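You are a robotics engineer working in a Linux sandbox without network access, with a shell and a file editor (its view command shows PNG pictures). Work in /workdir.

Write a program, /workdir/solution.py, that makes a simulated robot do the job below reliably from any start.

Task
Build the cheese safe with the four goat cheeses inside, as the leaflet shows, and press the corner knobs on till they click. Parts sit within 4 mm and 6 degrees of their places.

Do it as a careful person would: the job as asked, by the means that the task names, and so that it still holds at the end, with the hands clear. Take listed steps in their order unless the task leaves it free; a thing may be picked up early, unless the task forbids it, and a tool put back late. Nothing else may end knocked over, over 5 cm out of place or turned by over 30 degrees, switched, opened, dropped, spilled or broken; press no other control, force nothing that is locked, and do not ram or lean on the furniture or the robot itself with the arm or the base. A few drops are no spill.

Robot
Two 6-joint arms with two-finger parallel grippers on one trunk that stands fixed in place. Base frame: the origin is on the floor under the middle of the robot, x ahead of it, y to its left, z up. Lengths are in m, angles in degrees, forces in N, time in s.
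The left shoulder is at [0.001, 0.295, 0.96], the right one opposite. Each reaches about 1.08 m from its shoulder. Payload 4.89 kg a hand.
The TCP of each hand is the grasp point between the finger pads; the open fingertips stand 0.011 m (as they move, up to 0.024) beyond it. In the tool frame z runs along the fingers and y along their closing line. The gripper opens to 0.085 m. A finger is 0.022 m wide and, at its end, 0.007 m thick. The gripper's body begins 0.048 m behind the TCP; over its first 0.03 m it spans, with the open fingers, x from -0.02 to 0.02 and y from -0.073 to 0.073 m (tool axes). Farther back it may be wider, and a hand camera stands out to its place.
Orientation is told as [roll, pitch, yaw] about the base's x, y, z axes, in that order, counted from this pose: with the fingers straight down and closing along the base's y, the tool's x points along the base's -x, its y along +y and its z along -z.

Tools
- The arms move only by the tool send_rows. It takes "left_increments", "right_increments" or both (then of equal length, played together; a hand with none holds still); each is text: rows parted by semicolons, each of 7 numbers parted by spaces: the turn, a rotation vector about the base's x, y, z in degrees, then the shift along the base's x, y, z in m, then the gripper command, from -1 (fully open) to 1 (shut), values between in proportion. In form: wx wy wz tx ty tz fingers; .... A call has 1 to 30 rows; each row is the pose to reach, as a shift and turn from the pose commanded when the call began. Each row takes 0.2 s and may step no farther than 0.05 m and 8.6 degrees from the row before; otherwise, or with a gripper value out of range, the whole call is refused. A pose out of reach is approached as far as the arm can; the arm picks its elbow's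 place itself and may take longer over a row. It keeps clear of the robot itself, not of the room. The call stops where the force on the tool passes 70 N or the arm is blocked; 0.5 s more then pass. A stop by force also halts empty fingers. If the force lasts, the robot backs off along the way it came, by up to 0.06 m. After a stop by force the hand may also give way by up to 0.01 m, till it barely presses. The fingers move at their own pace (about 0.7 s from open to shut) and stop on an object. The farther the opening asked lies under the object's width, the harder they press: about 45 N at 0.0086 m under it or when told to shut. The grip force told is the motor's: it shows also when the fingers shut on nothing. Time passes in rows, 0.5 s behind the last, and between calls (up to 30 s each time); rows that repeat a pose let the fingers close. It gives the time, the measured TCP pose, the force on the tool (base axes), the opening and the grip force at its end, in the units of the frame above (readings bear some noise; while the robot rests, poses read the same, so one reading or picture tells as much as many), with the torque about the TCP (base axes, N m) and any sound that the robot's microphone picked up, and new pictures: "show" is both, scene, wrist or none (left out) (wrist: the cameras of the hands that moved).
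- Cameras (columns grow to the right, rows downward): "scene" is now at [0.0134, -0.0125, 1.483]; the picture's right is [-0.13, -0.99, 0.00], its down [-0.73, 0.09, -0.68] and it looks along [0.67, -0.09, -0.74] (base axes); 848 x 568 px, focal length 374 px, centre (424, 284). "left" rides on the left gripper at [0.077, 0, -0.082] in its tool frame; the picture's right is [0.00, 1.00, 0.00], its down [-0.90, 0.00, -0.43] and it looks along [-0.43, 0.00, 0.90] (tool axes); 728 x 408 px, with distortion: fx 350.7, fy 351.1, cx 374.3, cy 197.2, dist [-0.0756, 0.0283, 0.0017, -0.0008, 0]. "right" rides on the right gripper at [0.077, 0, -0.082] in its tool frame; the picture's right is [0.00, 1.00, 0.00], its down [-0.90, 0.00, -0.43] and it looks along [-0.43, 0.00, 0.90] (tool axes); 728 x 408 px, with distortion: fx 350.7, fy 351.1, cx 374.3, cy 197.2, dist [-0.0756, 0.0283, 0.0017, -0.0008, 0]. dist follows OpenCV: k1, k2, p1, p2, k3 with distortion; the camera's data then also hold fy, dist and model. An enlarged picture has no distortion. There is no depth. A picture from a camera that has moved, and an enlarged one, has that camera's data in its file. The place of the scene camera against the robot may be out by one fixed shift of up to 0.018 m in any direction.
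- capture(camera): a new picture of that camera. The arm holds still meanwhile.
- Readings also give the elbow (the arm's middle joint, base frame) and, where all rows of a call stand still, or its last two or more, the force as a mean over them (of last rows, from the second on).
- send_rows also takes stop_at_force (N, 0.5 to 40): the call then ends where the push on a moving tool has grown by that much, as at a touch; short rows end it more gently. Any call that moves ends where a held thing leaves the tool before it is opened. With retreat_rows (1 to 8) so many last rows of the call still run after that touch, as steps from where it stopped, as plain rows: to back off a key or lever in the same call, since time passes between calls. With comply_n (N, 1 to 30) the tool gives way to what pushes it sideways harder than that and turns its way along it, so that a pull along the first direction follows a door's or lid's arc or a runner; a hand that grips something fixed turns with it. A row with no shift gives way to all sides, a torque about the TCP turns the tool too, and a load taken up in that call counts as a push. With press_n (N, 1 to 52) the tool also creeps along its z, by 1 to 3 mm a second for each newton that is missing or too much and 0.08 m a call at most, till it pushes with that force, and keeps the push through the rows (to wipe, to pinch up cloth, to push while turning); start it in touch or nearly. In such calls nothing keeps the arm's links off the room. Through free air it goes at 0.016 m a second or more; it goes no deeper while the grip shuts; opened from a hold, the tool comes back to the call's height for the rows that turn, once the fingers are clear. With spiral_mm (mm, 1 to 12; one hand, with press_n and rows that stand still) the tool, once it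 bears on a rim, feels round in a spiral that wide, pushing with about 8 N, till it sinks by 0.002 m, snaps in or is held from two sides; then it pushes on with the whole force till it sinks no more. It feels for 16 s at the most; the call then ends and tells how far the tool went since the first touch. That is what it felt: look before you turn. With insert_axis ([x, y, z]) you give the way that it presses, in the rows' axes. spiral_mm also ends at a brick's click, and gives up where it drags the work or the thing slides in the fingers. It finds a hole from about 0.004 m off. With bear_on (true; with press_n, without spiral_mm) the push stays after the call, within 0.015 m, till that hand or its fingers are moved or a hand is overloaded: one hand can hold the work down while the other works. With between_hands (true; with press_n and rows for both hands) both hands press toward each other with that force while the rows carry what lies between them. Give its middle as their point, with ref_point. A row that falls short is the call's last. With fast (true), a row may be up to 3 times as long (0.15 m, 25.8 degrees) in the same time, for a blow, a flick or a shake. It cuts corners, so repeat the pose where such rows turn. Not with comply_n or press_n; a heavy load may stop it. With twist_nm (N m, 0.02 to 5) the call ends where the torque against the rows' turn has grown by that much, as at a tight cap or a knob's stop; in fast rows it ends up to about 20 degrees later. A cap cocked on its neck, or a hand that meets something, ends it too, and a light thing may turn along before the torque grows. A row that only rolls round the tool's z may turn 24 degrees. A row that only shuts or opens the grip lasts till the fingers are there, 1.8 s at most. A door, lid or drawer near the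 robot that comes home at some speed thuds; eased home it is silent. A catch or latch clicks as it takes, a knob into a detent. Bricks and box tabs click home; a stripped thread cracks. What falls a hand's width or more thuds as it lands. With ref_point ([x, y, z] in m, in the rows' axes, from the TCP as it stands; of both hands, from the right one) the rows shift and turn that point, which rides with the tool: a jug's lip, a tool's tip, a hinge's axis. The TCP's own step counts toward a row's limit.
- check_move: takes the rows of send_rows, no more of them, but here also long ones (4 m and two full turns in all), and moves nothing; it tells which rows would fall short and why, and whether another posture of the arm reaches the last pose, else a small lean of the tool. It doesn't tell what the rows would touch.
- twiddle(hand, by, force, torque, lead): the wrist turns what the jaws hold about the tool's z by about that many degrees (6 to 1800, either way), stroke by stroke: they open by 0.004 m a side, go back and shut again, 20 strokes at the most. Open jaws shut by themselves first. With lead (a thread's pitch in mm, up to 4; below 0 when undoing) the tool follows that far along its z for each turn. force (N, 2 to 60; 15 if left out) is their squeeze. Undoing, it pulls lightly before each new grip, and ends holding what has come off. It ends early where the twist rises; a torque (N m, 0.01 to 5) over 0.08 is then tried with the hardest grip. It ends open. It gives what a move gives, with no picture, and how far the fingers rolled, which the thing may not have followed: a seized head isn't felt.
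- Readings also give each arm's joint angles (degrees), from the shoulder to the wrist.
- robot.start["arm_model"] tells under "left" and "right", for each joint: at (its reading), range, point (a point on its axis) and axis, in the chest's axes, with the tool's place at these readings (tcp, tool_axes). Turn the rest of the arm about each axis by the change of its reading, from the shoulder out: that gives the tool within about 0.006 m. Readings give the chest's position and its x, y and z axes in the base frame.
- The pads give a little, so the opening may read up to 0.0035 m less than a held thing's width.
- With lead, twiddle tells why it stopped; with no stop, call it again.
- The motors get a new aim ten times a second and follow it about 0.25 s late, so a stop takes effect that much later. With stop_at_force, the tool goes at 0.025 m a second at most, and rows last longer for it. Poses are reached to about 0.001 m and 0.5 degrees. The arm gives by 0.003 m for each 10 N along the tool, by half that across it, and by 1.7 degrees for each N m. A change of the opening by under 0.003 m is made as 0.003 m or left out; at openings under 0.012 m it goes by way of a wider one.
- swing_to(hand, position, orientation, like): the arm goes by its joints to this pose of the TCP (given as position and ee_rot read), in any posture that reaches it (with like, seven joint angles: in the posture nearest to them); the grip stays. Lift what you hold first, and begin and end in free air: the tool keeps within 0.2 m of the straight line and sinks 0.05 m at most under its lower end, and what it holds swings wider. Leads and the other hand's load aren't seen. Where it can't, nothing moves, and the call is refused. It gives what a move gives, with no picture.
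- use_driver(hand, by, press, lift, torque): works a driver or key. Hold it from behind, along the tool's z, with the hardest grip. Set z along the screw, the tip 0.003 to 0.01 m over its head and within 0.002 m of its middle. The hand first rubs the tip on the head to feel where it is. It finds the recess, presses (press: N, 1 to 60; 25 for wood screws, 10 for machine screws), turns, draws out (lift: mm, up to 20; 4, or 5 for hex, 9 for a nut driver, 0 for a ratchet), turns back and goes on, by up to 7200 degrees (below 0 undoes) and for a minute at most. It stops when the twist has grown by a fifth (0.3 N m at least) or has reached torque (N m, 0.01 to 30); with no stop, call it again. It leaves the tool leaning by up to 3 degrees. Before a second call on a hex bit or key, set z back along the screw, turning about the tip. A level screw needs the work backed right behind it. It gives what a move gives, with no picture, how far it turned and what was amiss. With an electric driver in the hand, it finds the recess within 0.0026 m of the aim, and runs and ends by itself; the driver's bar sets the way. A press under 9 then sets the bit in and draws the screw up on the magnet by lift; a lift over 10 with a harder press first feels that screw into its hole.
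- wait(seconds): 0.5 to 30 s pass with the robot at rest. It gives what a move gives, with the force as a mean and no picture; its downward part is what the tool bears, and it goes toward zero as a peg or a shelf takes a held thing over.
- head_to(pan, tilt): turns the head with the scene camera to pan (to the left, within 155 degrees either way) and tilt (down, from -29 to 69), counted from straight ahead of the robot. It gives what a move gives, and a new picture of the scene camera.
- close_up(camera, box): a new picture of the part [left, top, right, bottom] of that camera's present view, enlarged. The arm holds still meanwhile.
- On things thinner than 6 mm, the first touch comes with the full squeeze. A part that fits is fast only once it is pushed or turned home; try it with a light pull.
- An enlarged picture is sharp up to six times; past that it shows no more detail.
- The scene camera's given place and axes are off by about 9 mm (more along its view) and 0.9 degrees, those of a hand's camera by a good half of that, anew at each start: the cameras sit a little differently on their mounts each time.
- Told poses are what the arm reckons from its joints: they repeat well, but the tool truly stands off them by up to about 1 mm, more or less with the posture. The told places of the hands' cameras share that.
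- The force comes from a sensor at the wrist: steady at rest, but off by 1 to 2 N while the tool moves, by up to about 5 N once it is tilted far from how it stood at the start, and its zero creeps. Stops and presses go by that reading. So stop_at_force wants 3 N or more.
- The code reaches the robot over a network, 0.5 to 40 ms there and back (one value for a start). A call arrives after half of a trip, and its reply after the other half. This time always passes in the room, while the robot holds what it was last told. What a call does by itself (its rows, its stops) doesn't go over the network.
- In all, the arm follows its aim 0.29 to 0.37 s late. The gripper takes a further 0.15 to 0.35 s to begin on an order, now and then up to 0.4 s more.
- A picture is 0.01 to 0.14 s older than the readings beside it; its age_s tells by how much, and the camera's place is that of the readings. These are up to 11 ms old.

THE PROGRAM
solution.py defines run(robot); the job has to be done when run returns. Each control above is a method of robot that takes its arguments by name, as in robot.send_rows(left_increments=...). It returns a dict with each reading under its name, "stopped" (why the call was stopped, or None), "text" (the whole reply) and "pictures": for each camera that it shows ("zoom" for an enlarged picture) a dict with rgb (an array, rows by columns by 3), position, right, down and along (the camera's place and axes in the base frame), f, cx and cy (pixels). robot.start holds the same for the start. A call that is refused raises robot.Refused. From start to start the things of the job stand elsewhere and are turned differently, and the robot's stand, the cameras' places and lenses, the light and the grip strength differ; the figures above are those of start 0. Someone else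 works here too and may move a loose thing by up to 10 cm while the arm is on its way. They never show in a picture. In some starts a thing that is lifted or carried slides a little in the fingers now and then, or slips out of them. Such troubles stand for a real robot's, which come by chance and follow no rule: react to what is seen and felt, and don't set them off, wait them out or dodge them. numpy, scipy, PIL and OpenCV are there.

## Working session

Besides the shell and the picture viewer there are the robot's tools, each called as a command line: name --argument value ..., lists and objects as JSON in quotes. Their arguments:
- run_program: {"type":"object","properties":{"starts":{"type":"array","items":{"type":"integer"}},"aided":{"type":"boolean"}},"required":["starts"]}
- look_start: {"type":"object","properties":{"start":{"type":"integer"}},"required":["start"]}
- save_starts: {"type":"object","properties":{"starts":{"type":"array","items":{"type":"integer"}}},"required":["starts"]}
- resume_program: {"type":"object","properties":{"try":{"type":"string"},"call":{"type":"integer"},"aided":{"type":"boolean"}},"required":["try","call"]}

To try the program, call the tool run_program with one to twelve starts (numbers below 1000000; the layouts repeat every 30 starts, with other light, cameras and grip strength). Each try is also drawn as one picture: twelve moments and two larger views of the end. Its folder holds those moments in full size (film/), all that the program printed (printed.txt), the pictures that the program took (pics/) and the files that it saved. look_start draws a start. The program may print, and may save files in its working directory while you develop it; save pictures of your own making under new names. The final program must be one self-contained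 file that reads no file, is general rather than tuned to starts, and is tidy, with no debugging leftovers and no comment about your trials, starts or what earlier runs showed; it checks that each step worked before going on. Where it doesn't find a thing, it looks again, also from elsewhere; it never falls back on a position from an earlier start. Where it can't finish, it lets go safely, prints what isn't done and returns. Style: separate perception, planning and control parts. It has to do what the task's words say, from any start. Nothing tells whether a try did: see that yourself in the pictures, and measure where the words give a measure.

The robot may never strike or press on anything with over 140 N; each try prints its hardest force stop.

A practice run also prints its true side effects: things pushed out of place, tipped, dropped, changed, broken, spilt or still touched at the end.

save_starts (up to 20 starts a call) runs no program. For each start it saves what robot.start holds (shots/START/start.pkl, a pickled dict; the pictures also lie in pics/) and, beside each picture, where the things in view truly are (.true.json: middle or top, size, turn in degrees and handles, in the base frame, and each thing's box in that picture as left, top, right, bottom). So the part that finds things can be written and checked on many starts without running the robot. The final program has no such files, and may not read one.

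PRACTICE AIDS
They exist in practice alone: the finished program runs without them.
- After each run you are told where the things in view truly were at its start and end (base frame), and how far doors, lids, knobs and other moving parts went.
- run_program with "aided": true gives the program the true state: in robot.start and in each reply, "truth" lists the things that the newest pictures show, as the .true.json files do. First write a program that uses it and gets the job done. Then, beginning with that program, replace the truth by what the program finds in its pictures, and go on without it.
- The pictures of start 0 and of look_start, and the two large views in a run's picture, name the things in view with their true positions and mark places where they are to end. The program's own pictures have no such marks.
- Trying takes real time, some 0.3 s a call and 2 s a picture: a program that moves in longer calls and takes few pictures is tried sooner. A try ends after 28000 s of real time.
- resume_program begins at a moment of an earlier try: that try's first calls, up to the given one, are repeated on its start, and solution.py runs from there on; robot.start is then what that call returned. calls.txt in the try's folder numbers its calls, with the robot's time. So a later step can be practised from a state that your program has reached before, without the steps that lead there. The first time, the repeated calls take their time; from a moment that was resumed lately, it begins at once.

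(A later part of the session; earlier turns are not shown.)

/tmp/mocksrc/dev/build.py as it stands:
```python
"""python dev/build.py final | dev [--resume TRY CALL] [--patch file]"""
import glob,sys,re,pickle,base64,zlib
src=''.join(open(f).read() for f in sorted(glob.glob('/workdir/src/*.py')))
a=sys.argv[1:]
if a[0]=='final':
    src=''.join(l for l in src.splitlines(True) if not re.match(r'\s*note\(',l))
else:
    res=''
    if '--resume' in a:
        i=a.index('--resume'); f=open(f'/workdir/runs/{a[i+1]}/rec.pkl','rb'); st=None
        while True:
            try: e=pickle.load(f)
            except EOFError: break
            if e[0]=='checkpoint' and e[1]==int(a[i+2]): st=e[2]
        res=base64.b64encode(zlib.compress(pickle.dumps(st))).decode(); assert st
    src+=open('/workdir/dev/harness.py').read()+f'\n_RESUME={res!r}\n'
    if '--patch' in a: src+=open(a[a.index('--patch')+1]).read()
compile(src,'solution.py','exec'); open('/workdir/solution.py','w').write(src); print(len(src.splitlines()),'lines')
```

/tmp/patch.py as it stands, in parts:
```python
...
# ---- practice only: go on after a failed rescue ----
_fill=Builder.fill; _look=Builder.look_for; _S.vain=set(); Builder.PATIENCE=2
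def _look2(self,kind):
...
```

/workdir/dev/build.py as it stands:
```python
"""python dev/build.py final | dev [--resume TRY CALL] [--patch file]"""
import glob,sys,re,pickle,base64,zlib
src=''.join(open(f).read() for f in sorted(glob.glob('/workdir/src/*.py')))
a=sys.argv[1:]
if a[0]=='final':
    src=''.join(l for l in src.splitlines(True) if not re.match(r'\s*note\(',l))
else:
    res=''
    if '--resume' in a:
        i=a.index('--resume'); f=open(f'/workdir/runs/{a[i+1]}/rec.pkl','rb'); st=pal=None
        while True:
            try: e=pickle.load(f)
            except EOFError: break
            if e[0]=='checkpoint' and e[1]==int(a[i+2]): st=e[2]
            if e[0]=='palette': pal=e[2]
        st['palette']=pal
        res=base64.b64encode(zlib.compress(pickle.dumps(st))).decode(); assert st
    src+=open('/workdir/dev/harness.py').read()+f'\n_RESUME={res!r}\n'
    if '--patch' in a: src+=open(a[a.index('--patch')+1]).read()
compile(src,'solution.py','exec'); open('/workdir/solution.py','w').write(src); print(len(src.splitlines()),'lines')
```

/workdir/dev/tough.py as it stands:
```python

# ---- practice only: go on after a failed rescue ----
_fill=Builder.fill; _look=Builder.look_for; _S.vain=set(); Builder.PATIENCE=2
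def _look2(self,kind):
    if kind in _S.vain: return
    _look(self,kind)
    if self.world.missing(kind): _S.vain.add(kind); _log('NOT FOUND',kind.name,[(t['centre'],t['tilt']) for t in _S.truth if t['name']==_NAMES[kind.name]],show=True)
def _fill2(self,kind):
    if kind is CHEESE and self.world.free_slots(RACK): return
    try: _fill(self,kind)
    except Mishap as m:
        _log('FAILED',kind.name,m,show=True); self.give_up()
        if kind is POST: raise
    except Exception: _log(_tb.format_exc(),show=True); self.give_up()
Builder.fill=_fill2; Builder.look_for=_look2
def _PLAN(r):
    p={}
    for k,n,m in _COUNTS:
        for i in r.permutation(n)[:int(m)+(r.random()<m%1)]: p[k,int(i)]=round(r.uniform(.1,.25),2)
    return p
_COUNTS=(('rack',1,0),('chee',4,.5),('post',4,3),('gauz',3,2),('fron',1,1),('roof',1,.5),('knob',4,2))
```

```bash
cd /workdir; cat src/60_build.py
```

```text
class Scout:
    """Takes the right hand's camera over the board, and keeps the world up to date by what it shows."""

    HEIGHT = 0.3
    # Places along the board, with the camera's heading and lean, from which it is overlooked.
    STATIONS = ((0.03, 30, 10), (0.4, 45, 20), (0.28, 60, 10), (0.12, 135, 0), (-0.15, 165, 0), (-0.31, 105, 0),
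                (-0.3, 45, 10))
    MORE_STATIONS = ((-0.1, 20, 10), (0.2, 10, 10), (0, 90, 0), (-0.4, 90, 0))
    SEARCH_ORDER = (ROOF, RACK, CHEESE, FRONT, PANEL, POST, KNOB)

    def __init__(self, robot):
        self.robot = robot
        self.arm = Arm(robot, "right")
        self.world = self.planner = None

    def find_work(self):
        """The board, roughly, from the head's camera."""
        for direction in (None, (0, 45), (-30, 45), (30, 45)):
            reply = (self.robot.capture(camera="scene") if direction is None
                     else self.robot.head_to(pan=direction[0], tilt=direction[1]))
            view = View(reply["pictures"]["scene"])
            floor = find_floor(view)
            if floor is not None:
                return find_board([view], floor)
        raise Mishap("the safe's floor wasn't found")

    def travel(self, goal, opening, obstacles=None):
        skin = hand(max(opening, self.arm.opening)).skin
        route = self.planner.route(self.arm.aim, goal, skin, obstacles or self.planner.obstacles())
        if route is None:
            raise Mishap("there is no free way for the hand")
        self.arm.opening = opening
        self.arm.move(*route.rows)

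    def look_at(self, target, heading, lean, height=HEIGHT):
        """A view of the target, from above whatever is missing and may stand there."""
        planner, obstacles = self.planner, self.planner.obstacles(extra=self.world.unknown())
        for height in (height, self.HEIGHT):
            goal = planner.viewpoint(target, yaw_of(self.world.board.pose) + heading, lean, obstacles, height)
            if goal is not None:
                above = planner.clearance(self.arm.aim[None], hand(FULL_OPENING).skin, obstacles)[0] > 0
                self.travel(goal, FULL_OPENING, obstacles if above else None)
                return self.arm.look()
        raise Mishap("the board can't be overlooked")

    def overlook(self, along, heading, lean):
        return self.look_at(apply(self.world.board.pose, along * X), heading, lean)

    def calibrate(self, views):
        """Measures the safe's floor, and by it the true place of the hand's camera."""
        for view in views:
            floor = find_floor(view)
            if floor is not None:
                fit = calibrate(FLOOR.shape, floor, views)
                self.arm.mount = views[0].mount
                note("mount", self.arm.mount, fit)
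                if fit.convincing:
                    return levelled(fit.pose)
        raise Mishap("the safe's floor couldn't be measured from near by")

    def survey(self):
        """Finds the board, the safe's floor and all the parts, and learns their colours."""
        self.world = world = World(self.find_work())
        self.planner = Rescue(Kinematics(self.robot.start, "right"), Kinematics(self.robot.start, "left"), world)
        views = [self.overlook(*station) for station in self.STATIONS]
        world.set_board(find_board(views, self.calibrate(views)))
        for station in (*self.MORE_STATIONS, None):
            for kind in self.SEARCH_ORDER:
                if kind in (ROOF, POST):
                    world.align(views)
                world.search(kind, views)
            if world.read_label(views) and not world.unknown() or station is None:
                break
            views.append(self.overlook(*station))
        world.palette = Palette(views, world.scenery())
        note("surveyed", world)

    def look_for(self, kind):
        """Looks for the missing parts of a kind: first where one was last seen, then all over the board."""
        world, origin = self.world, self.world.last_seen
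        along = apply(inverse(world.board.pose), origin[:3, 3])[0]
        stations = sorted(self.STATIONS + self.MORE_STATIONS, key=lambda station: abs(station[0] - along))
        stations = [(along, heading, 10) for heading in (160, 90, 20)] + stations
        views = []
        for first in range(0, len(stations), 3):
            views += [self.overlook(*station) for station in stations[first:first + 3]]
            world.align(views[first:])
            for part in world.suspects(kind, views):
                world.loose.append(part)
                if not self.inspect(part, origin):
                    world.loose.remove(part)
                elif not world.missing(kind):
                    return

    def inspect(self, part, origin):
        """Measures a part that may lie any way up from two sides; tells whether it is there."""
        height = 0.1 + 1.2 * part.kind.shape.radius
        views = [self.look_at(part.middle, heading, 15, height) for heading in (10, 110)]
        return self.world.measure_fallen(part, views, origin)

    def review(self, kind):
        """Looks from above at where the safe stands, and at which parts of this kind are in it."""
        for heading in (60, 120, 15):
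            along = apply(inverse(self.world.board.pose), self.world.floor[:3, 3])[0]
            views = [self.overlook(along, heading, 0)]
            fit = self.world.measure_safe(views)
            if fit.convincing:
                self.world.take_stock(kind, fit.pose, views)
                return
        raise Mishap("the safe isn't to be found")


class Builder(Scout):
    """Carries out the leaflet's steps, and checks each."""

    PARKED = shift((0.35, 0.55, 1.2)) @ DOWN
    # For each new look at a part that hasn't gone in: where around its place it is tried.
    PROBES = (((0, 0),), ((0, 0), (1.5, 0), (-1.5, 0), (0, 1.5), (0, -1.5)),
              ((0, 0), (1.7, 1.7), (-1.7, -1.7), (1.7, -1.7), (-1.7, 1.7), (3, 0), (-3, 0), (0, 3), (0, -3)),
              ((0, 0),))
    PATIENCE = 3  # how often the same mishap may recur with one kind of part

    def __init__(self, robot):
        super().__init__(robot)
        self.helper = Arm(robot, "left")
        self.job = None     # the job whose part is in the right hand
        self.offer = None   # the job whose part is in the left hand
        self.dropped = False  # whether a part has fallen since the cheeses were last seen in their places

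    def build(self):
        self.helper.move(self.PARKED)
        self.survey()
        for kind in LEAFLET_STEPS:
            self.fill(kind)
        self.review(KNOB)
        self.fill(KNOB)
        self.secure_knobs()

    def unfinished(self):
        """The parts that aren't in their places, in words."""
        counts = [(kind, len(self.world.free_slots(kind) if self.world else kind.slots)) for kind in LEAFLET_STEPS]
        return ", ".join(f"{count} x {kind.name}" for kind, count in counts if count)

    def fill(self, kind):
        """Puts in all the parts of one kind."""
        mishaps = collections.Counter()
        while self.world.free_slots(kind):
            note("checkpoint", self)
            try:
                self.place(self.pick(kind))
            except Mishap as mishap:
                mishaps[str(mishap)] += 1
                if mishaps[str(mishap)] > self.PATIENCE:
                    raise
                print(f"Trying again: {mishap}.")
                note("mishap", str(mishap))
                with contextlib.suppress(Mishap):
                    self.let_go()
                    self.review(kind)
            else:
                if self.dropped and kind in (POST, PANEL, FRONT):
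                    self.tidy_cheeses()

    def tidy_cheeses(self):
        """Puts back those cheeses that a falling part has knocked off their places."""
        self.dropped = False
        try:
            self.review(CHEESE)
            self.fill(CHEESE)
        except Mishap as mishap:
            print(f"Going on although {mishap}.")
            self.let_go()

    def give_up(self):
        """Frees both hands, and takes them away from the work."""
        with contextlib.suppress(Mishap):
            self.let_go()
        with contextlib.suppress(Mishap):
            if self.world:
                self.overlook(*self.STATIONS[0])
            if self.offer:
                self.helper.sink()
                self.dismiss_helper(self.offer)

    # ---- Taking a part ----

    def pick(self, kind):
        """Takes a loose part of this kind so that it can be put in, and returns that job."""
        for _ in range(12):
            job = self.next_job(kind)
            if job and self.sight(job) and self.grasp(job):
                if self.offer:
                    self.dismiss_helper(self.offer)
                if job.slot is not None:
                    return job
                if kind.stand:
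                    self.hand_over(job)
                else:
                    self.set_down(job)
        raise Mishap(f"no {kind.name} could be taken")

    def next_job(self, kind):
        """What to take next: the part in the other hand, else a fallen one, else one that stands; or None as yet."""
        world, planner = self.world, self.planner
        if self.offer:
            self.present(self.offer)
            part = self.offer.part
            return planner.choose([part], self.arm.aim) or planner.catch(part, part.pose)
        if world.missing(kind):
            self.look_for(kind)
        fallen = [part for part in world.loose_parts(kind) if part.views]
        for part in fallen:
            job = planner.choose([part], self.arm.aim) or planner.catch(part, part.pose) or planner.removal(part)
            if job or self.drag(part):
                return job
        job = planner.choose([part for part in world.loose_parts(kind) if not part.views], self.arm.aim)
        if job is None:
            reason = "can't be reached" if world.loose_parts(kind) else "isn't to be found"
            for part in fallen:
                world.lose(part)
            raise Mishap(f"a {kind.name} {reason}")
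        return job

    def sight(self, job):
        """Goes before the part and measures it from there; tells whether all is as the job was planned for."""
        look, _, expected = job.approach()
        self.travel(look, job.opening)
        view = self.arm.look()
        found = self.world.measure_loose(job.part, view)
        closing = job.approach()[2]
        as_planned = distance(expected, closing) < 0.006 and turn_between(expected, closing) < 8
        return not self.world.notice_moves([view], job.part) and found and as_planned

    def grasp(self, job):
        """Goes down round the part and closes the fingers; tells whether they hold it."""
        arm, (look, entry, closing) = self.arm, job.approach()
        arm.play(backed_off(look, -0.02), entry, closing, stop_at_force=4)
        if distance(arm.pose, closing) > 0.025:  # too far out for the fingers to have met the part
            arm.play(entry, closing, stop_at_force=4)
        if distance(arm.pose, closing) < 0.003 and arm.grip(job):
            rotation, vector = difference(np.eye(4), inverse(closing) @ arm.pose)
            job.grip = job.grip @ displaced(np.eye(4), rotation * Y, vector * (X + Z))
            self.job = job
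            return True
        note("missed", job, closing)
        self.planner.misses.append(closing)
        arm.opening = job.opening
        arm.move(arm.aim, shift((entry - closing)[:3, 3]) @ arm.aim, look)
        if job.part.views:
            self.world.lose(job.part)
        else:
            self.world.measure_loose(job.part, arm.look())
        return False

    def release(self, job, goal=None):
        """Opens the fingers and draws the hand back along them."""
        self.job = None
        self.arm.open_and_leave(job.opening, backed_off(self.arm.aim, stand_off(job.kind)) if goal is None else goal)

    def let_go(self):
        """Frees the right hand; a part that it still holds is set down."""
        arm, job = self.arm, self.job
        if job and arm.holds(job):
            with contextlib.suppress(Mishap):
                self.set_down(job)
        if self.job is None:
            return
        self.job, self.dropped = None, True
        self.world.lose(job.part, under=arm.pose @ inverse(job.grip))
        if arm.holds(job):
            arm.sink()
            self.release(job)

    # ---- Setting a fallen part upright ----

    def set_down(self, job):
        """Puts the part in hand down where it can be taken anew."""
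        arm, part, pose = self.arm, job.part, self.planner.rest(job)
        if pose is None:
            raise Mishap(f"there is no place for the {job.kind.name}")
        lift = self.planner.lift(part, pose)
        self.carry(job, raised(pose @ job.grip, lift))
        if job.kind.stand:
            self.check_grip(job, arm.look())
            self.lower(job, pose @ job.grip, lift - HOVER, self.PROBES[1])
        else:
            arm.push_down(pose @ job.grip, 3)
        if tilt_of(pose) > 45:
            self.world.lose(part, under=pose)
        elif part.views:
            part.pose, part.views = at_height(levelled(pose), self.world.board.pose), ()
        self.release(job)

    def drag(self, part):
        """Drags a flat panel out over the edge of the board, if there is a way; tells whether it tried."""
        arm, plan = self.arm, self.planner.drag(part)
        if plan is None:
            return False
        tools, goal = plan
        self.travel(raised(tools[0], 0.04), self.planner.DRAG_OPENING)
        arm.move(raised(tools[0], HOVER))
        arm.push_down(tools[0], 4)
        arm.play(*(at_height(tool, arm.aim) for tool in tools[1:]), press_n=5)
        arm.move(raised(arm.aim, 0.04))
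        part.pose, part.views = goal, ()
        if not self.inspect(part, goal):
            self.world.lose(part)
        return True

    def hand_over(self, job):
        """Gives the part in the right hand to the left one."""
        arm, helper, part, meeting = self.arm, self.helper, job.part, self.planner.meeting(job)
        if meeting is None:
            raise Mishap(f"the {job.kind.name} can't be handed over")
        pose, offer = meeting[0], Job(part, meeting[1])
        self.carry(job, pose @ job.grip)
        self.check_grip(job, arm.look())
        part.pose = arm.pose @ inverse(job.grip)
        self.move_helper(backed_off(part.pose @ offer.grip, TAKING_WAY), wide_opening(job.kind))
        if not (helper.play(part.pose @ offer.grip, stop_at_force=4) and helper.grip(offer)):
            self.dismiss_helper(offer)
            raise Mishap(f"the other hand didn't get hold of the {job.kind.name}")
        self.offer = offer
        self.world.helper = self.planner.helper.kinematics.bodies(helper.pose, job.kind.hold.width)
        self.release(job)

    def present(self, offer):
        """Has the left hand hold its part upright for the right one, and measures the part there."""
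        helper, world, part = self.helper, self.world, offer.part
        world.lose(part)
        world.loose.append(part)
        self.overlook(*self.STATIONS[0])
        route = self.planner.showing(offer, helper.aim, self.arm_bodies())
        if route is None:
            raise Mishap(f"the {part.kind.name} can't be held upright")
        helper.play(*route.rows)
        part.pose, part.views = helper.pose @ inverse(offer.grip), ()
        if not helper.holds(offer):
            world.lose(part, under=part.pose)
            self.dismiss_helper(offer)
            raise Mishap(f"the {part.kind.name} has slipped out of the fingers")
        world.helper = self.planner.helper.kinematics.bodies(helper.pose, part.kind.hold.width)
        if self.inspect(part, part.pose):
            offer.grip = inverse(part.pose) @ helper.pose
        part.pose = helper.pose @ inverse(offer.grip)

    def arm_bodies(self):
        return self.planner.kinematics.bodies(self.arm.pose, round(self.arm.width, 3))

    def move_helper(self, goal, opening):
        self.world.helper = []
        obstacles = self.planner.obstacles(extra=self.arm_bodies())
        route = self.planner.helper.route(self.helper.aim, goal, hand(opening).skin, obstacles)
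        if route is None:
            raise Mishap("there is no free way for the other hand")
        self.helper.opening = opening
        self.helper.move(*route.rows)

    def dismiss_helper(self, offer):
        """Opens the left hand and parks it."""
        self.offer = None
        self.helper.open_and_leave(wide_opening(offer.kind), backed_off(self.helper.aim, TAKING_WAY))
        self.move_helper(self.PARKED, self.helper.opening)

    # ---- Putting a part in ----

    def place(self, job):
        """Carries the part in hand to its slot, puts it in, and checks that it sits there."""
        arm, world, kind = self.arm, self.world, job.kind
        self.carry(job, job.hover(world.floor))
        arm.sounds["snap"], finish = 0, self.click_on if kind is KNOB else self.press_home
        for probes in self.PROBES:
            seated = self.line_up(job)
            if self.lower(job, seated, kind.travel, probes if kind.travel else probes[:1]) and finish(job, seated):
                break
            arm.move(*steps(arm.aim, raised(seated, entry_height(kind)), 0.01), job.hover(world.floor))
        else:
            raise Mishap(f"the {kind.name} doesn't go in")
        world.lose(job.part)
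        world.built.append((kind, job.slot))
        self.release(job)
        views = [arm.look()]
        fit = world.measure_safe(views)
        world.take_stock(kind, fit.pose if fit.convincing else world.floor, views)
        if (kind, job.slot) not in world.built:
            raise Mishap(f"the {kind.name} didn't stay in its place")

    def carry(self, job, goal):
        """Lifts the part clear of what it stands in, and takes it to the goal."""
        arm = self.arm
        for _ in range(3):
            lifted = raised(arm.aim, self.planner.lift(job.part, arm.aim @ inverse(job.grip)))
            route = self.planner.carry_route(job, lifted, goal)
            if route is None:
                raise Mishap(f"there is no free way for the {job.kind.name}")
            if arm.play(*steps(arm.aim, lifted, 0.008), lifted, *route.rows, goal):
                return
            self.check_grip(job, arm.look())
        raise Mishap(f"the arm was {arm.readings['stopped']}")

    def check_grip(self, job, view):
        """Makes sure that the part is still in the hand, and measures how it sits there."""
        if not self.arm.holds(job):
            raise Mishap(f"the {job.kind.name} has slipped out of the fingers")
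        tool = self.arm.pose
        fit = measure_held(job.kind, job.grip, tool, [view], self.world.bodies(job.part))
        note("held", job, fit, tool, self.world)
        if fit.convincing:
            job.grip = inverse(fit.pose) @ tool

    def line_up(self, job):
        """Holds the part over its place by what the camera shows of both. Returns the tool's pose at the seat."""
        arm, world = self.arm, self.world
        for _ in range(4):
            view = arm.look()
            self.check_grip(job, view)
            safe = world.measure_safe([view], job.part, [(job.kind.body, arm.pose @ inverse(job.grip))])
            note("safe", safe, job, arm.pose)
            if safe.quality < 0.5:
                raise Mishap("the safe isn't where it was")
            hover = job.hover(safe.pose)
            rotation, vector = difference(arm.pose, hover)
            if np.linalg.norm(vector) < 0.005 and np.linalg.norm(rotation) < 2:
                break
            self.carry(job, hover)
        return safe.pose @ job.seat @ job.grip

    def lower(self, job, seated, travel, probes):
        """Lowers the part at each probe (mm aside) in turn; tells whether it got past the rim of its place."""
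        arm, kind = self.arm, job.kind
        if np.linalg.norm((arm.aim - seated)[:2, 3]) > 0.01:
            arm.move(at_height(seated, arm.aim))
        for probe in probes:
            gap = arm.push_down(shift(self.world.floor[:3, :2] @ probe / 1000) @ seated, kind.force)
            note("gap", kind.name, probe, gap)
            if not arm.holds(job):
                raise Mishap(f"the {kind.name} has slipped out of the fingers")
            if gap < max(travel - 0.004, 0.0025):
                return True
            arm.move(raised(arm.aim, 0.006))
        return False

    def press_home(self, job, seated):
        """Presses the part on where it stands proud, and tells whether it is at its seat."""
        arm, kind = self.arm, job.kind
        gap = arm.pose[2, 3] - seated[2, 3]
        if kind.travel and gap > 0.0015:
            gap = arm.push_down(at_height(arm.aim, seated), kind.press)
            note("pressed", kind.name, gap)
        return gap < 0.0025

    def click_on(self, job, seated):
        """Makes a knob click. Where the fingers slid on it first, their shut tips press it on."""
        arm = self.arm
        if arm.sounds["snap"]:
            return True
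        if arm.pose[2, 3] - seated[2, 3] > 0.0035:
            return False
        top = apply(self.world.floor @ job.seat, KNOB.height * Z)
        on_top = backed_off(frame(arm.aim[:3, :3], top), fingertip(0.0))
        self.world.lose(job.part, under=on_top)
        self.release(job, raised(on_top, HOVER))
        arm.set_opening(0.0)
        self.press_knob(on_top)
        return True

    def press_knob(self, on_top):
        gap = self.arm.push_down(on_top, KNOB.press)
        note("pressed from above", gap, self.arm.sounds)
        if not self.arm.sounds["snap"] and gap > 0.002:
            self.arm.move(backed_off(self.arm.aim, 0.03))
            raise Mishap("a knob doesn't click")

    def secure_knobs(self):
        """Presses those knobs again that may not be home: all of them if one was heard to come loose."""
        for slot in range(len(KNOB.slots)) if self.arm.sounds["pop"] else self.world.proud:
            on_top = self.planner.knob_press(slot)
            if on_top is None:
                raise Mishap("a knob can't be pressed")
            self.travel(raised(on_top, 2 * HOVER), 0.0)
            self.arm.sounds["snap"] = 0
            self.press_knob(on_top)
            self.arm.move(raised(on_top, 4 * HOVER))


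def run(robot):
    builder = Builder(robot)
    try:
        builder.build()
    except Mishap as mishap:
        print(f"Stopped because {mishap}.")
        builder.give_up()
    else:
        if not builder.unfinished():
            print("The cheese safe is built.")
    if builder.unfinished():
        print(f"Not in place: {builder.unfinished()}.")
```

```bash
cd /workdir; export OMP_NUM_THREADS=1 OPENBLAS_NUM_THREADS=1; time python dev/mock.py 3 2>&1 | tail -30
```

```text
mount (6.2 -7.6 1.2 mm; -0.2 -0.2 -0.1) q 0.98 floor [ 0.808 -0.26   0.742] err(-0.0 -0.0 0.0; yaw 90.0 tilt 0)
found {'rack': 1, 'chees': 4, 'post': 4, 'gauze': 3, 'front': 1, 'roof': 1, 'knob': 4}
MOCK: hand touches post call 157
MOCK: hand touches gauze panel call 157
MOCK: hand touches roof call 157
MOCK: hand touches knob call 157
MOCK: hand touches post call 169
MOCK: hand touches roof call 169
MOCK: hand touches knob call 169
MOCK: hand touches post call 181
MOCK: hand touches roof call 181
MOCK: hand touches knob call 181
MOCK: hand touches post call 193
MOCK: hand touches roof call 193
MOCK: hand touches knob call 193
The cheese safe is built.
end: calls 197 t 260.60000000000014 cpu 98
MOCK RESULT all in place clicks 4
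real	1m39.318s
user	1m36.778s
sys	0m1.747s
```

```bash
cd /workdir; cp -r src dev/src_022; sed -i 's/Builder.PATIENCE=2/Builder.PATIENCE=6/; s/^_COUNTS=.*/_COUNTS=(("rack",1,.25),("chee",4,.5),("post",4,1),("gauz",3,2),("fron",1,1),("roof",1,.5),("knob",4,2))/' dev/tough.py; cat dev/drops.py dev/tough.py > /tmp/patch.py; python dev/build.py dev --patch /tmp/patch.py; tail -5 solution.py
```

```text
2836 lines
    p={}
    for k,n,m in _COUNTS:
        for i in r.permutation(n)[:int(m)+(r.random()<m%1)]: p[k,int(i)]=round(r.uniform(.1,.25),2)
    return p
_COUNTS=(("rack",1,.25),("chee",4,.5),("post",4,1),("gauz",3,2),("fron",1,1),("roof",1,.5),("knob",4,2))
```

run_program --starts '[356,357,358,359]' --aided true

```text
start 356: the program ran to its end; ended at 959 s after 483 calls; force stops 1, the hardest at 75 N; side effects: none; picture: runs/022_start356/film.png
truly, at the start (base frame, m): cheese safe floor middle [0.799, -0.253, 0.757], turned -46.0 degrees; drying rack middle [0.665, 0.035, 0.776], turned -46.0 degrees; goat cheese middle [0.827, -0.434, 0.753], turned -46.0 degrees; goat cheese middle [0.883, -0.492, 0.753], turned -46.0 degrees; goat cheese middle [0.939, -0.549, 0.753], turned -46.0 degrees; goat cheese middle [0.994, -0.607, 0.753], turned -46.0 degrees; grooved post middle [0.874, -0.382, 0.82], turned -46.0 degrees; grooved post middle [0.913, -0.421, 0.82], turned -46.0 degrees; grooved post middle [0.917, -0.34, 0.82], turned -46.0 degrees; grooved post middle [0.956, -0.38, 0.82], turned -46.0 degrees; gauze panel middle [0.463, 0.004, 0.801], turned 44.0 degrees; gauze panel middle [0.502, -0.036, 0.801], turned 44.0 degrees; gauze panel middle [0.541, -0.077, 0.801], turned 44.0 degrees; front panel middle [0.584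, -0.12, 0.801], turned 44.0 degrees; safe roof middle [1.071, -0.463, 0.762], turned -46.0 degrees; corner knob middle [0.585, -0.188, 0.753], turned -46.0 degrees
truly, at the end (base frame, m): cheese safe floor middle [0.799, -0.253, 0.757], turned -46.0 degrees; drying rack middle [0.799, -0.253, 0.806], turned -46.0 degrees; goat cheese middle [0.752, -0.253, 0.794], turned -44.0 degrees; goat cheese middle [0.799, -0.208, 0.794], turned -46.0 degrees; grooved post middle [0.8, -0.147, 0.831], turned -136.0 degrees; grooved post middle [0.692, -0.252, 0.832], turned -46.0 degrees; grooved post middle [0.797, -0.359, 0.831], turned 44.0 degrees; gauze panel middle [0.851, -0.307, 0.831], turned 44.0 degrees; gauze panel middle [0.747, -0.199, 0.831], turned 44.0 degrees; gauze panel middle [0.853, -0.202, 0.831], turned 134.0 degrees; front panel middle [0.742, -0.309, 0.831], turned -46.0 degrees; safe roof middle [0.799, -0.253, 0.91], turned -46.0 degrees; corner knob middle [0.905, -0.255, 0.912], turned -31.0 degrees; corner knob middle [0.8, -0.147, 0.912], turned -49.0 degrees; corner knob middle [0.692, -0.252, 0.912], turned -45.0 degrees; corner knob middle [0.797, -0.359, 0.912], turned -27.0 degrees
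mount (1.1 5.5 -0.5 mm; -0.4 0.1 -0.2) q 0.76 floor [ 0.7981 -0.2535  0.7419] err(-0.9 0.3 -0.1; yaw 90.0 tilt 0)
found {'rack': 1, 'chees': 4, 'post': 4, 'gauze': 3, 'front': 1, 'roof': 1, 'knob': 4}
drop plan {('rack', 0): 0.17, ('post', 2): 0.13, ('gauz', 1): 0.11, ('gauz', 0): 0.25, ('fron', 0): 0.13, ('roof', 0): 0.11, ('knob', 3): 0.14, ('knob', 0): 0.16}
DROPPED ('rack', 0) at 0.16 [-0.1011  0.059   0.0777]
Trying again: the rack has slipped out of the fingers.
 MISSED rack [ 0.7387 -0.0561  0.8166]
DROPPED ('post', 2) at 0.10 [0.1243 0.0303 0.0587]
Trying again: the post has slipped out of the fingers.
DROPPED ('gauz', 0) at 0.25 [-0.1451  0.0041  0.1903]
Trying again: the gauze panel has slipped out of the fingers.
DROPPED ('gauz', 1) at 0.09 [-0.316  -0.0092  0.1188]
Trying again: the gauze panel has slipped out of the fingers.
Trying again: the arm fell short of its aim.
Trying again: the arm was stopped in row 1 (left hand): the force on the tool passed its limit at 75 N (the readings are from after the stop) (hand on the other arm); the commanded pose is now the measured one.
 MISSED gauze panel [0.4565 0.0099 0.8664]
DROPPED ('fron', 0) at 0.11 [-0.2075  0.0611  0.0636]
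Trying again: the front panel has slipped out of the fingers.
DROPPED ('roof', 0) at 0.09 [0.2873 0.0126 0.1286]
Trying again: the roof has slipped out of the fingers.
DROPPED ('knob', 0) at 0.15 [-0.1663 -0.0186  0.1729]
Trying again: the knob has slipped out of the fingers.
DROPPED ('knob', 3) at 0.13 [-0.1889  0.0314  0.1401]
Trying again: the knob has slipped out of the fingers.
The cheese safe is built.
end: calls 483 t 959.1 cpu 177

start 357: the program ran to its end; ended at 517 s after 235 calls; force stops 0; side effects: none; picture: runs/022_start357/film.png
truly, at the start (base frame, m): cheese safe floor middle [0.806, -0.26, 0.757], turned -44.0 degrees; drying rack middle [0.662, 0.023, 0.776], turned -44.0 degrees; goat cheese middle [0.842, -0.439, 0.753], turned -44.0 degrees; goat cheese middle [0.9, -0.495, 0.753], turned -44.0 degrees; goat cheese middle [0.958, -0.55, 0.753], turned -44.0 degrees; goat cheese middle [1.015, -0.605, 0.753], turned -44.0 degrees; grooved post middle [0.887, -0.385, 0.82], turned -44.0 degrees; grooved post middle [0.926, -0.423, 0.82], turned -44.0 degrees; grooved post middle [0.928, -0.342, 0.82], turned -44.0 degrees; grooved post middle [0.968, -0.38, 0.82], turned -44.0 degrees; gauze panel middle [0.461, -0.016, 0.801], turned 46.0 degrees; gauze panel middle [0.502, -0.054, 0.801], turned 46.0 degrees; gauze panel middle [0.542, -0.093, 0.801], turned 46.0 degrees; front panel middle [0.586, -0.135, 0.801], turned 46.0 degrees; safe roof middle [1.086, -0.459, 0.762], turned -44.0 degrees; corner knob middle [0.591, -0.203, 0.753], turned -44.0 degrees
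truly, at the end (base frame, m): cheese safe floor middle [0.806, -0.26, 0.757], turned -44.0 degrees; drying rack middle [0.806, -0.259, 0.806], turned -44.0 degrees; goat cheese middle [0.807, -0.307, 0.794], turned -27.0 degrees; goat cheese middle [0.805, -0.213, 0.794], turned -27.0 degrees; goat cheese middle [0.853, -0.258, 0.794], turned -42.0 degrees; goat cheese middle [0.759, -0.261, 0.794], turned -42.0 degrees; grooved post middle [0.912, -0.258, 0.831], turned 136.0 degrees; grooved post middle [0.7, -0.262, 0.831], turned -44.0 degrees; grooved post middle [0.809, -0.366, 0.831], turned 46.0 degrees; grooved post middle [0.539, -0.056, 0.752], turned -46.0 degrees; gauze panel middle [0.461, -0.016, 0.801], turned 46.0 degrees; gauze panel middle [0.499, -0.052, 0.801], turned 46.0 degrees; gauze panel middle [0.541, -0.093, 0.801], turned 46.0 degrees; front panel middle [0.583, -0.133, 0.801], turned 46.0 degrees; safe roof middle [1.086, -0.459, 0.762], turned -44.0 degrees; corner knob middle [0.591, -0.203, 0.753], turned -44.0 degrees
mount (-0.6 5.7 -12.2 mm; 0.0 -0.3 0.4) q 0.91 floor [ 0.8065 -0.26    0.7424] err(0.3 -0.4 0.4; yaw 90.2 tilt 0)
found {'rack': 1, 'chees': 4, 'post': 4, 'gauze': 3, 'front': 1, 'roof': 1, 'knob': 4}
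drop plan {('post', 3): 0.12, ('gauz', 2): 0.1, ('gauz', 1): 0.13, ('fron', 0): 0.2, ('roof', 0): 0.12, ('knob', 3): 0.23, ('knob', 1): 0.14}
DROPPED ('post', 3) at 0.10 [0.0699 0.0262 0.0934]
Trying again: the post has slipped out of the fingers.
Trying again: the other hand didn't get hold of the post.
Trying again: the other hand didn't get hold of the post.
NOT FOUND post [([0.912, -0.258, 0.831], 0), ([0.7, -0.262, 0.831], 0), ([0.809, -0.366, 0.831], 0), ([0.539, -0.056, 0.752], 90)]
Trying again: a post isn't to be found.
Trying again: a post isn't to be found.
Trying again: a post isn't to be found.
Trying again: a post isn't to be found.
Trying again: a post isn't to be found.
Trying again: a post isn't to be found.
FAILED post a post isn't to be found
Stopped because a post isn't to be found.
Not in place: 1 x post, 3 x gauze panel, 1 x front panel, 1 x roof, 4 x knob.
end: calls 235 t 516.6 cpu 117

start 358: the program ran to its end; ended at 1154 s after 555 calls; force stops 0; side effects: none; picture: runs/022_start358/film.png
truly, at the start (base frame, m): cheese safe floor middle [0.815, -0.26, 0.757], turned -44.0 degrees; drying rack middle [0.674, 0.025, 0.776], turned -44.0 degrees; goat cheese middle [0.849, -0.44, 0.753], turned -44.0 degrees; goat cheese middle [0.906, -0.496, 0.753], turned -44.0 degrees; goat cheese middle [0.963, -0.552, 0.753], turned -44.0 degrees; goat cheese middle [1.02, -0.608, 0.753], turned -44.0 degrees; grooved post middle [0.894, -0.387, 0.82], turned -44.0 degrees; grooved post middle [0.933, -0.425, 0.82], turned -44.0 degrees; grooved post middle [0.936, -0.344, 0.82], turned -44.0 degrees; grooved post middle [0.975, -0.382, 0.82], turned -44.0 degrees; gauze panel middle [0.473, -0.012, 0.801], turned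 46.0 degrees; gauze panel middle [0.513, -0.051, 0.801], turned 46.0 degrees; gauze panel middle [0.553, -0.09, 0.801], turned 46.0 degrees; front panel middle [0.597, -0.133, 0.801], turned 46.0 degrees; safe roof middle [1.093, -0.463, 0.762], turned -44.0 degrees; corner knob middle [0.6, -0.201, 0.753], turned -44.0 degrees
truly, at the end (base frame, m): cheese safe floor middle [0.815, -0.26, 0.757], turned -44.0 degrees; drying rack middle [0.815, -0.26, 0.806], turned -44.0 degrees; goat cheese middle [0.815, -0.214, 0.794], turned -25.0 degrees; goat cheese middle [0.816, -0.307, 0.794], turned -27.0 degrees; goat cheese middle [0.861, -0.26, 0.794], turned -35.0 degrees; goat cheese middle [0.767, -0.261, 0.794], turned -42.0 degrees; grooved post middle [0.921, -0.259, 0.831], turned 136.0 degrees; grooved post middle [0.709, -0.261, 0.831], turned -44.0 degrees; grooved post middle [0.816, -0.366, 0.831], turned 45.0 degrees; grooved post middle [0.814, -0.154, 0.831], turned -134.0 degrees; gauze panel middle [0.761, -0.207, 0.831], turned 46.0 degrees; gauze panel middle [0.868, -0.207, 0.831], turned 135.0 degrees; gauze panel middle [0.869, -0.313, 0.831], turned 46.0 degrees; front panel middle [0.759, -0.317, 0.831], turned -45.0 degrees; safe roof middle [0.815, -0.26, 0.91], turned -44.0 degrees; corner knob middle [0.814, -0.154, 0.912], turned -38.0 degrees
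mount (5.3 -4.3 6.3 mm; 0.3 -0.0 -0.5) q 0.81 floor [ 0.8129 -0.2605  0.7417] err(-1.7 1.2 -0.4; yaw 89.8 tilt 0)
found {'rack': 1, 'chees': 4, 'post': 4, 'gauze': 3, 'front': 1, 'roof': 1, 'knob': 4}
drop plan {('post', 1): 0.12, ('gauz', 0): 0.17, ('gauz', 2): 0.22, ('fron', 0): 0.19, ('knob', 0): 0.24, ('knob', 3): 0.12}
DROPPED ('post', 1) at 0.10 [0.0783 0.0136 0.0834]
Trying again: the post has slipped out of the fingers.
DROPPED ('gauz', 0) at 0.16 [-0.334   0.0088  0.1388]
Trying again: the gauze panel has slipped out of the fingers.
 MISSED gauze panel [ 0.46   -0.1026  0.7701]
Trying again: the arm fell short of its aim.
 MISSED gauze panel [ 0.4597 -0.1021  0.771 ]
 MISSED gauze panel [ 0.5539 -0.0062  0.8637]
 MISSED gauze panel [ 0.554  -0.007   0.8647]
DROPPED ('gauz', 2) at 0.22 [-0.2479  0.0476  0.1536]
Trying again: the gauze panel has slipped out of the fingers.
DROPPED ('fron', 0) at 0.18 [-0.1729  0.006   0.12  ]
Trying again: the front panel has slipped out of the fingers.
DROPPED ('knob', 0) at 0.24 [-0.0843  0.0159  0.1868]
Trying again: the knob has slipped out of the fingers.
DROPPED ('knob', 3) at 0.10 [-0.1696  0.0036  0.1312]
Trying again: the knob has slipped out of the fingers.
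The cheese safe is built.
end: calls 555 t 1153.8 cpu 226

start 359: the program ran to its end; ended at 521 s after 303 calls; force stops 0; side effects: none; picture: runs/022_start359/film.png
truly, at the start (base frame, m): cheese safe floor middle [0.829, -0.287, 0.757], turned -46.0 degrees; drying rack middle [0.697, 0.002, 0.776], turned -46.0 degrees; goat cheese middle [0.857, -0.468, 0.753], turned -46.0 degrees; goat cheese middle [0.913, -0.525, 0.753], turned -46.0 degrees; goat cheese middle [0.968, -0.583, 0.753], turned -46.0 degrees; goat cheese middle [1.023, -0.641, 0.753], turned -46.0 degrees; grooved post middle [0.904, -0.416, 0.82], turned -46.0 degrees; grooved post middle [0.942, -0.455, 0.82], turned -46.0 degrees; grooved post middle [0.947, -0.374, 0.82], turned -46.0 degrees; grooved post middle [0.985, -0.414, 0.82], turned -46.0 degrees; gauze panel middle [0.495, -0.028, 0.801], turned 44.0 degrees; gauze panel middle [0.533, -0.069, 0.801], turned 44.0 degrees; gauze panel middle [0.572, -0.109, 0.801], turned 44.0 degrees; front panel middle [0.614, -0.153, 0.801], turned 44.0 degrees; safe roof middle [1.1, -0.497, 0.762], turned -46.0 degrees; corner knob middle [0.616, -0.221, 0.753], turned -46.0 degrees
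truly, at the end (base frame, m): cheese safe floor middle [0.829, -0.287, 0.757], turned -46.0 degrees; drying rack middle [0.829, -0.286, 0.806], turned -46.0 degrees; goat cheese middle [0.827, -0.334, 0.794], turned -30.0 degrees; goat cheese middle [0.83, -0.24, 0.794], turned -29.0 degrees; goat cheese middle [0.876, -0.288, 0.794], turned -45.0 degrees; goat cheese middle [0.782, -0.285, 0.794], turned -59.0 degrees; grooved post middle [0.723, -0.285, 0.831], turned -46.0 degrees; grooved post middle [0.827, -0.393, 0.831], turned 44.0 degrees; grooved post middle [0.657, -0.075, 0.752], turned 41.0 degrees; grooved post middle [0.831, -0.181, 0.831], turned -136.0 degrees; gauze panel middle [0.495, -0.028, 0.801], turned 44.0 degrees; gauze panel middle [0.533, -0.069, 0.801], turned 44.0 degrees; gauze panel middle [0.572, -0.109, 0.801], turned 44.0 degrees; front panel middle [0.612, -0.155, 0.801], turned 44.0 degrees; safe roof middle [1.1, -0.497, 0.762], turned -46.0 degrees; corner knob middle [0.616, -0.221, 0.753], turned -46.0 degrees
mount (-1.1 4.2 -5.3 mm; 0.4 0.2 0.1) q 0.88 floor [ 0.8286 -0.287   0.7425] err(-0.2 0.3 0.5; yaw 89.9 tilt 0)
found {'rack': 1, 'chees': 4, 'post': 4, 'gauze': 3, 'front': 1, 'roof': 1, 'knob': 4}
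drop plan {('chee', 3): 0.2, ('post', 0): 0.23, ('gauz', 2): 0.16, ('gauz', 1): 0.12, ('fron', 0): 0.19, ('knob', 0): 0.17, ('knob', 2): 0.21}
DROPPED ('chee', 3) at 0.19 [ 0.1377 -0.0777  0.0584]
Trying again: the cheese has slipped out of the fingers.
DROPPED ('post', 0) at 0.20 [ 0.075  -0.0754  0.0421]
Trying again: the post has slipped out of the fingers.
Trying again: the arm fell short of its aim.
Trying again: the arm fell short of its aim.
Trying again: the arm fell short of its aim.
Trying again: the arm fell short of its aim.
Trying again: the arm fell short of its aim.
Trying again: a post can't be reached.
Trying again: a post can't be reached.
Trying again: a post can't be reached.
Trying again: a post can't be reached.
Trying again: a post can't be reached.
Trying again: a post can't be reached.
FAILED post a post can't be reached
Stopped because a post can't be reached.
Not in place: 1 x post, 3 x gauze panel, 1 x front panel, 1 x roof, 4 x knob.
end: calls 303 t 520.7 cpu 104
```

```bash
cd /workdir; cat src/42_rescue.py
```

```text
def gaps_to(shape, pose, tools, opening):
    """How near the hand comes to a body in each of the tool's poses."""
    body, skin = Obstacles([(shape, pose)]), hand(opening).skin
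    return np.concatenate([body.gaps(apply_each(some, skin), 0.02).min(axis=-1)
                           for some in np.array_split(tools, len(tools) // 1000 + 1)])


@functools.lru_cache(maxsize=None)
def catches(kind):
    """The grips for a fallen part, their slants, their approaches, and how unsafe each is."""
    catch, tip, options = kind.catch, fingertip(kind.hold.width), []
    slants = [(about(tip * Z, skew * X) @ shift(offset * Y), abs(skew) + 8000 * abs(offset))
              for skew in catch.skews for offset in catch.offsets]
    for place, lean, depth in itertools.product(catch.places, catch.leans, catch.depths):
        grip = backed_off(place @ leaning(0, lean), tip - depth)
        lever = np.linalg.norm(place[:3, 3] - kind.shape.centre)
        unsafety = 6000 * (catch.depths[0] - depth) + 300 * lever + (0 if kind.stand else 2 * max(abs(lean) - 60, 0))
        options += [(grip, slant, approach(kind, grip, slant), unsafety + risk) for slant, risk in slants]
    columns = [np.array(column) for column in zip(*options)]
    fitting = gaps_to(kind.body, np.eye(4), columns[2], catch.opening).min(axis=1) > 0
    return [column[fitting] for column in columns]


TAKING_WAY = 0.07  # the straight way on which the other hand comes and goes


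def wide_opening(kind):
    return kind.hold.width + 0.035


@functools.lru_cache(maxsize=None)
def side_grips(kind):
    """The grips, level or from a little above, with which the other hand leaves the top of a part free."""
    tools = np.array([backed_off(place @ leaning(0, lean), fingertip(kind.hold.width) - kind.catch.depths[0])
                      for place in kind.catch.places for lean in kind.catch.leans])
    usual, leans = grips(kind)
    room = [gaps_to(hand(kind.hold.opening), grip, tools, kind.hold.width) for grip in usual[:, leans == 0][:, 0]]
    camera_below = tools[:, 2, 0] < 0
    return tools[camera_below & (np.abs(lean_of(tools) - 75) < 16) & (np.median(room, axis=0) > 0.012)]


@functools.lru_cache(maxsize=None)
def attitudes():
    """The tool spun and leant in all ways, up to nearly level."""
    leans = [0 * X, *(lean * axis for lean in (20, 40, 60, 80) for axis in circle(1, 0, sides=12))]
    return np.array([turn(lean) @ leaning(spin, 0) for lean in leans for spin in range(0, 360, 20)])


NEIGHBOURS = np.array(list(itertools.product((-1, 0, 1), repeat=3)))


def flood(start, tolls):
    """For each cell of a grid, the length of the shortest way from the start, with the tolls on it."""
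    lengths = np.full(tolls.shape, 1e9)
    lengths[start] = 0
    strides = np.linalg.norm(NEIGHBOURS, axis=1).reshape(3, 3, 3)
    for _ in range(max(tolls.shape)):
        lengths = np.minimum(lengths, ndimage.grey_erosion(lengths, structure=-strides) + tolls)
    return lengths


def downhill(lengths, cell):
    """The indices of the cells on the way from this one back to the start of the flood."""
    cells = [cell]
    while lengths[tuple(cells[-1])] > 0:
        around = (cells[-1] + NEIGHBOURS).clip(0, np.subtract(lengths.shape, 1))
        around = around[lengths[tuple(around.T)] < lengths[tuple(cells[-1])]]
        cells.append(around[np.argmin(lengths[tuple(around.T)] + np.linalg.norm(around - cells[-1], axis=1))])
    return tuple(np.transpose(cells))


class Rescue(Planner):
    """Plans how a fallen part gets upright again.

    A squat part is put down on the board the right way up. A tall one is given to the other hand, which holds it
    upright to be taken anew. A panel that lies flat is first dragged out over the edge of the board.
    """

    DRAG_OPENING = 0.06

    def __init__(self, kinematics, helper_kinematics, world):
        super().__init__(kinematics, world)
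        self.helper = Planner(helper_kinematics, world)

    def catch(self, part, pose):
        """The best job that takes a part as it lies at the pose and lets it be set upright, or None."""
        kind, world = part.kind, self.world
        tools, slants, ways, unsafety = catches(kind)
        looks, entries, closings = np.moveaxis(pose @ ways, 1, 0)
        costs = unsafety + 0.5 * lean_of(closings) + self.strain([closings, looks, raised(closings, 0.08)], 61)
        costs += self.distrust(closings)
        ground, bodies = Obstacles([world.ground]), Obstacles([world.leaflet, *world.bodies(part), *world.helper])
        skin = hand(kind.catch.opening).skin
        for stage, points in ((closings, skin), (closings, hand(kind.hold.width).skin), (entries, skin)):
            self.add_crowding(costs, stage, points, ground, 0.002, least=0.0003)
        for stage, wanted in ((closings, 0.008), (entries, 0.008), (looks, 0.014)):
            self.add_crowding(costs, stage, skin, bodies, wanted, least=0.001)
        note("catches", kind.name, int(np.sum(costs < self.IMPOSSIBLE)), costs.min())
        for index in np.argsort(costs)[:min(np.sum(costs < self.IMPOSSIBLE), 30)]:
            job = Job(part, tools[index], slant=slants[index])
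            if (self.meeting(job) if kind.stand else self.rest(job)) is not None:
                note("catch", job, costs[index], closings[index])
                return job
        return None

    def removal(self, part):
        """A job that takes a knob like a ball, to put it down in the open as it lies; or None."""
        ball = shift(part.middle) @ inverse(KNOB.catch.places[0])
        job = self.catch(part, ball) if part.kind is KNOB else None
        return job and replace(job, grip=inverse(part.pose) @ ball @ job.grip, seat=inverse(ball) @ part.pose)

    def rest(self, job):
        """The pose in which the part in hand is best put down, or None."""
        part, kind, world = job.part, job.kind, self.world
        if not part.views:
            return part.pose
        if kind.stand:
            poses = np.array([stand.pose @ turn(angle * Z) for stand in world.stands for angle in
                              range(0, 360, kind.lookalike) if stand.kind is kind and not any(
                                  world.stands_in(other, stand) for other in world.loose if other is not part)])
            costs = np.zeros(len(poses))
        else:
            poses, costs = self.clear_places(job)
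        if not len(poses):
            return None
        tools = poses @ job.grip
        costs += self.strain([tools, backed_off(tools, stand_off(kind)), raised(tools, 0.03)], 61)
        costs += 0.2 * lean_of(tools) + 0.05 * np.abs(self.kinematics.solve(tools)[1])
        costs[np.argsort(costs)[400:]] = self.IMPOSSIBLE
        bodies = Obstacles([world.leaflet, *world.bodies(part)])
        for stage in (tools, backed_off(tools, stand_off(kind))):
            self.add_crowding(costs, stage, hand(job.opening).skin, bodies, 0.02, least=0.005)
        return poses[costs.argmin()] if costs.min() < self.IMPOSSIBLE else None

    def clear_places(self, job):
        """Poses on bare spots of the board from which the part in hand comes to stand if let go, and their costs."""
        kind, board = job.kind, self.world.board
        spots = replace(board, pitch=0.03).grid().reshape(-1, 3)
        inside = -box(board.xs, board.ys, (-1, 1)).gap(apply(inverse(board.pose), spots))
        room = np.minimum(Obstacles(self.world.bodies(job.part)).gaps(spots + 0.005 * Z, 0.2), inside) - kind.half_width
        costs = 100 * np.linalg.norm(spots - job.part.middle, axis=1) - 1500 * np.minimum(room, 0.06)
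        best = [index for index in np.argsort(costs)[:16] if room[index] > 0.005]
        options, lying = [], frame(job.seat[:3, :3], (0, 0, 0))
        for tilt in (0, 10, -10, 20, -20, 30, -30):
            pose = turn(tilt * (lying @ job.grip)[:3, 1]) @ lying
            part_low = apply(pose, kind.body.corners)[:, 2].min()
            hand_low = apply(pose @ job.grip, hand(kind.hold.width).corners)[:, 2].min()
            fall = max(part_low - hand_low, 0)
            options += [(shift(spots[index] + (fall - part_low) * Z) @ turn(spin * Z) @ pose,
                         costs[index] + 3 * abs(tilt) + 4000 * fall)
                        for index in best for spin in range(0, 360, 20) if fall < 0.008]
        return np.array([pose for pose, _ in options]), np.array([cost for _, cost in options])

    def meeting_place(self):
        """A point high over that end of the board which is on the other arm's side."""
        board = self.world.board
        return apply(board.pose, (board.xs[0] + 0.14, np.mean(board.ys), 0.29))

    def meeting(self, job):
        """The part's pose and the other hand's grip for handing over the part in hand, or None."""
        kind, takes = job.kind, side_grips(job.kind)
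        room = [*(gaps_to(hand(kind.hold.width), job.grip, backed_off(takes, length), wide_opening(kind))
                  for length in (0, 0.03, 0.06)),
                gaps_to(hand(job.opening), backed_off(job.grip, 0.03), takes, kind.hold.width)]
        room = np.min(room, axis=0)
        takes, room = takes[room > 0.006], room[room > 0.006]
        if not len(takes):
            return None
        poses = attitudes() @ inverse(job.grip)
        poses[:, :3, 3] = self.meeting_place() - poses[:, :3, :3] @ kind.shape.centre
        givers, takers = poses @ job.grip, poses[:, None] @ takes
        costs = self.ease(self, givers)[:, None] + self.ease(self.helper, takers) + 3000 * (0.02 - room)
        costs += 0.3 * np.abs(lean_of(takers) - 70) + (0.3 * lean_of(givers) + 0.1 * tilt_of(poses))[:, None]
        obstacles = self.obstacles(job.part)
        for flat in np.argsort(costs, axis=None)[:min(np.sum(costs < self.IMPOSSIBLE), 60)]:
            i, j = np.unravel_index(flat, costs.shape)
            arm = self.obstacles(job.part, self.kinematics.bodies(givers[i], kind.hold.width)[1:])
            coming = np.array([takers[i, j], backed_off(takers[i, j], TAKING_WAY)])
            if (self.helper.clearance(coming, hand(wide_opening(kind)).skin, arm).min() > 0.015
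                    and self.clearance(givers[i:i + 1], job.skin(), obstacles).min() > 0.015):
                note("meeting", costs[i, j], room[j], lean_of(givers[i]), lean_of(takers[i, j]), takes[j][:3, 3])
                return poses[i], takes[j]
        return None

    @staticmethod
    def ease(planner, tools):
        """How bad each pose is for an arm that is to move about there."""
        spins = planner.kinematics.solve(tools)[1]
        return planner.strain([tools, backed_off(tools, TAKING_WAY)], 101) + 0.1 * np.abs(spins)

    def showing(self, job, here, first_arm):
        """The other hand's route to where it holds its part about upright at the meeting place, or None."""
        upright = [shift(self.meeting_place() - job.kind.shape.centre) @ turn(yaw * Z) @ job.grip
                   for yaw in range(0, 360, 15)]
        tools = np.array([tool @ turn(roll * Z) for tool in upright for roll in (0, 14, -14)])
        costs = self.ease(self.helper, tools) + 5 * tilt_of(tools @ inverse(job.grip))
        costs += [angle_between(tool[:3, 2], here[:3, 2]) for tool in tools]
        self.helper.add_crowding(costs, tools, job.skin(), self.obstacles(job.part), 0.025, least=0.01)
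        best = tools[np.argsort(costs)[:min(np.sum(costs < self.IMPOSSIBLE), 10)]]
        return next(filter(None, (self.helper.carry_route(job, here, tool, first_arm) for tool in best)), None)

    def drag(self, part):
        """The tool's poses that drag a flat panel to where it can be caught, and its pose there; or None."""
        kind, board = part.kind, self.world.board
        if not kind.gauze or abs(part.pose[2, 1]) < 0.99 or not 0 < part.middle[2] - board.pose[2, 3] < 0.012:
            return None
        bodies = Obstacles([self.world.leaflet, *self.world.bodies(part)])
        middle = apply(inverse(board.pose), part.middle)
        xs, ys = (np.arange(round(100 * (low - at)), round(100 * (high - at))) / 100
                  for (low, high), at in zip((board.xs, board.ys), middle))
        angles = np.arange(-90, 91, 7.5)
        moves = np.tile([about(part.middle, angle * Z) for angle in angles], (len(xs), len(ys), 1, 1, 1))
        moves[..., :3, 3] += xs[:, None, None, None] * board.pose[:3, 0] + ys[:, None, None] * board.pose[:3, 1]
        rim = kind.body.skin[(kind.body.skin[:, 1] > 0.003) & (kind.gauze.gap(kind.body.skin * (X + Z)) > 0.005)]
        gaps = bodies.gaps(apply_each(moves @ part.pose, rim), 0.01).min(axis=-1)
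        corners = apply_each(inverse(board.pose) @ moves @ part.pose, kind.body.corners)
        overhangs = box(board.xs, board.ys, (-1, 1)).gap(corners).max(axis=-1)
        start = tuple(np.abs(values).argmin() for values in (xs, ys, angles))
        tolls = 1e5 * (0.01 - gaps) ** 2 + self.IMPOSSIBLE * (gaps < min(gaps[start] - 0.002, 0.001))
        lengths = flood(start, tolls + 1000 * np.maximum(overhangs - 0.03, 0))
        askew = (angles + yaw_of(inverse(board.pose) @ part.pose) + 45) % 90 - 45
        goals = np.argwhere((np.abs(overhangs - 0.027) < 0.005) & (np.abs(askew) <= 3.75) & (lengths < self.IMPOSSIBLE))
        on_top = backed_off(shift(part.middle + 0.002 * Z) @ attitudes()[:18], fingertip(self.DRAG_OPENING))
        for goal in sorted(map(tuple, goals), key=lambda goal: lengths[goal])[:60:2]:
            tools = moves[downhill(lengths, goal)][::-1, None] @ on_top
            room = self.clearance(tools, hand(self.DRAG_OPENING).skin, bodies).min(axis=0)
            if room.max() > 0.005 and self.catch(part, moves[goal] @ part.pose):
                best = np.argmax(room - 1e-5 * np.abs(self.kinematics.solve(tools[0])[1]))
                return tools[:, best], moves[goal] @ part.pose
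        return None
```

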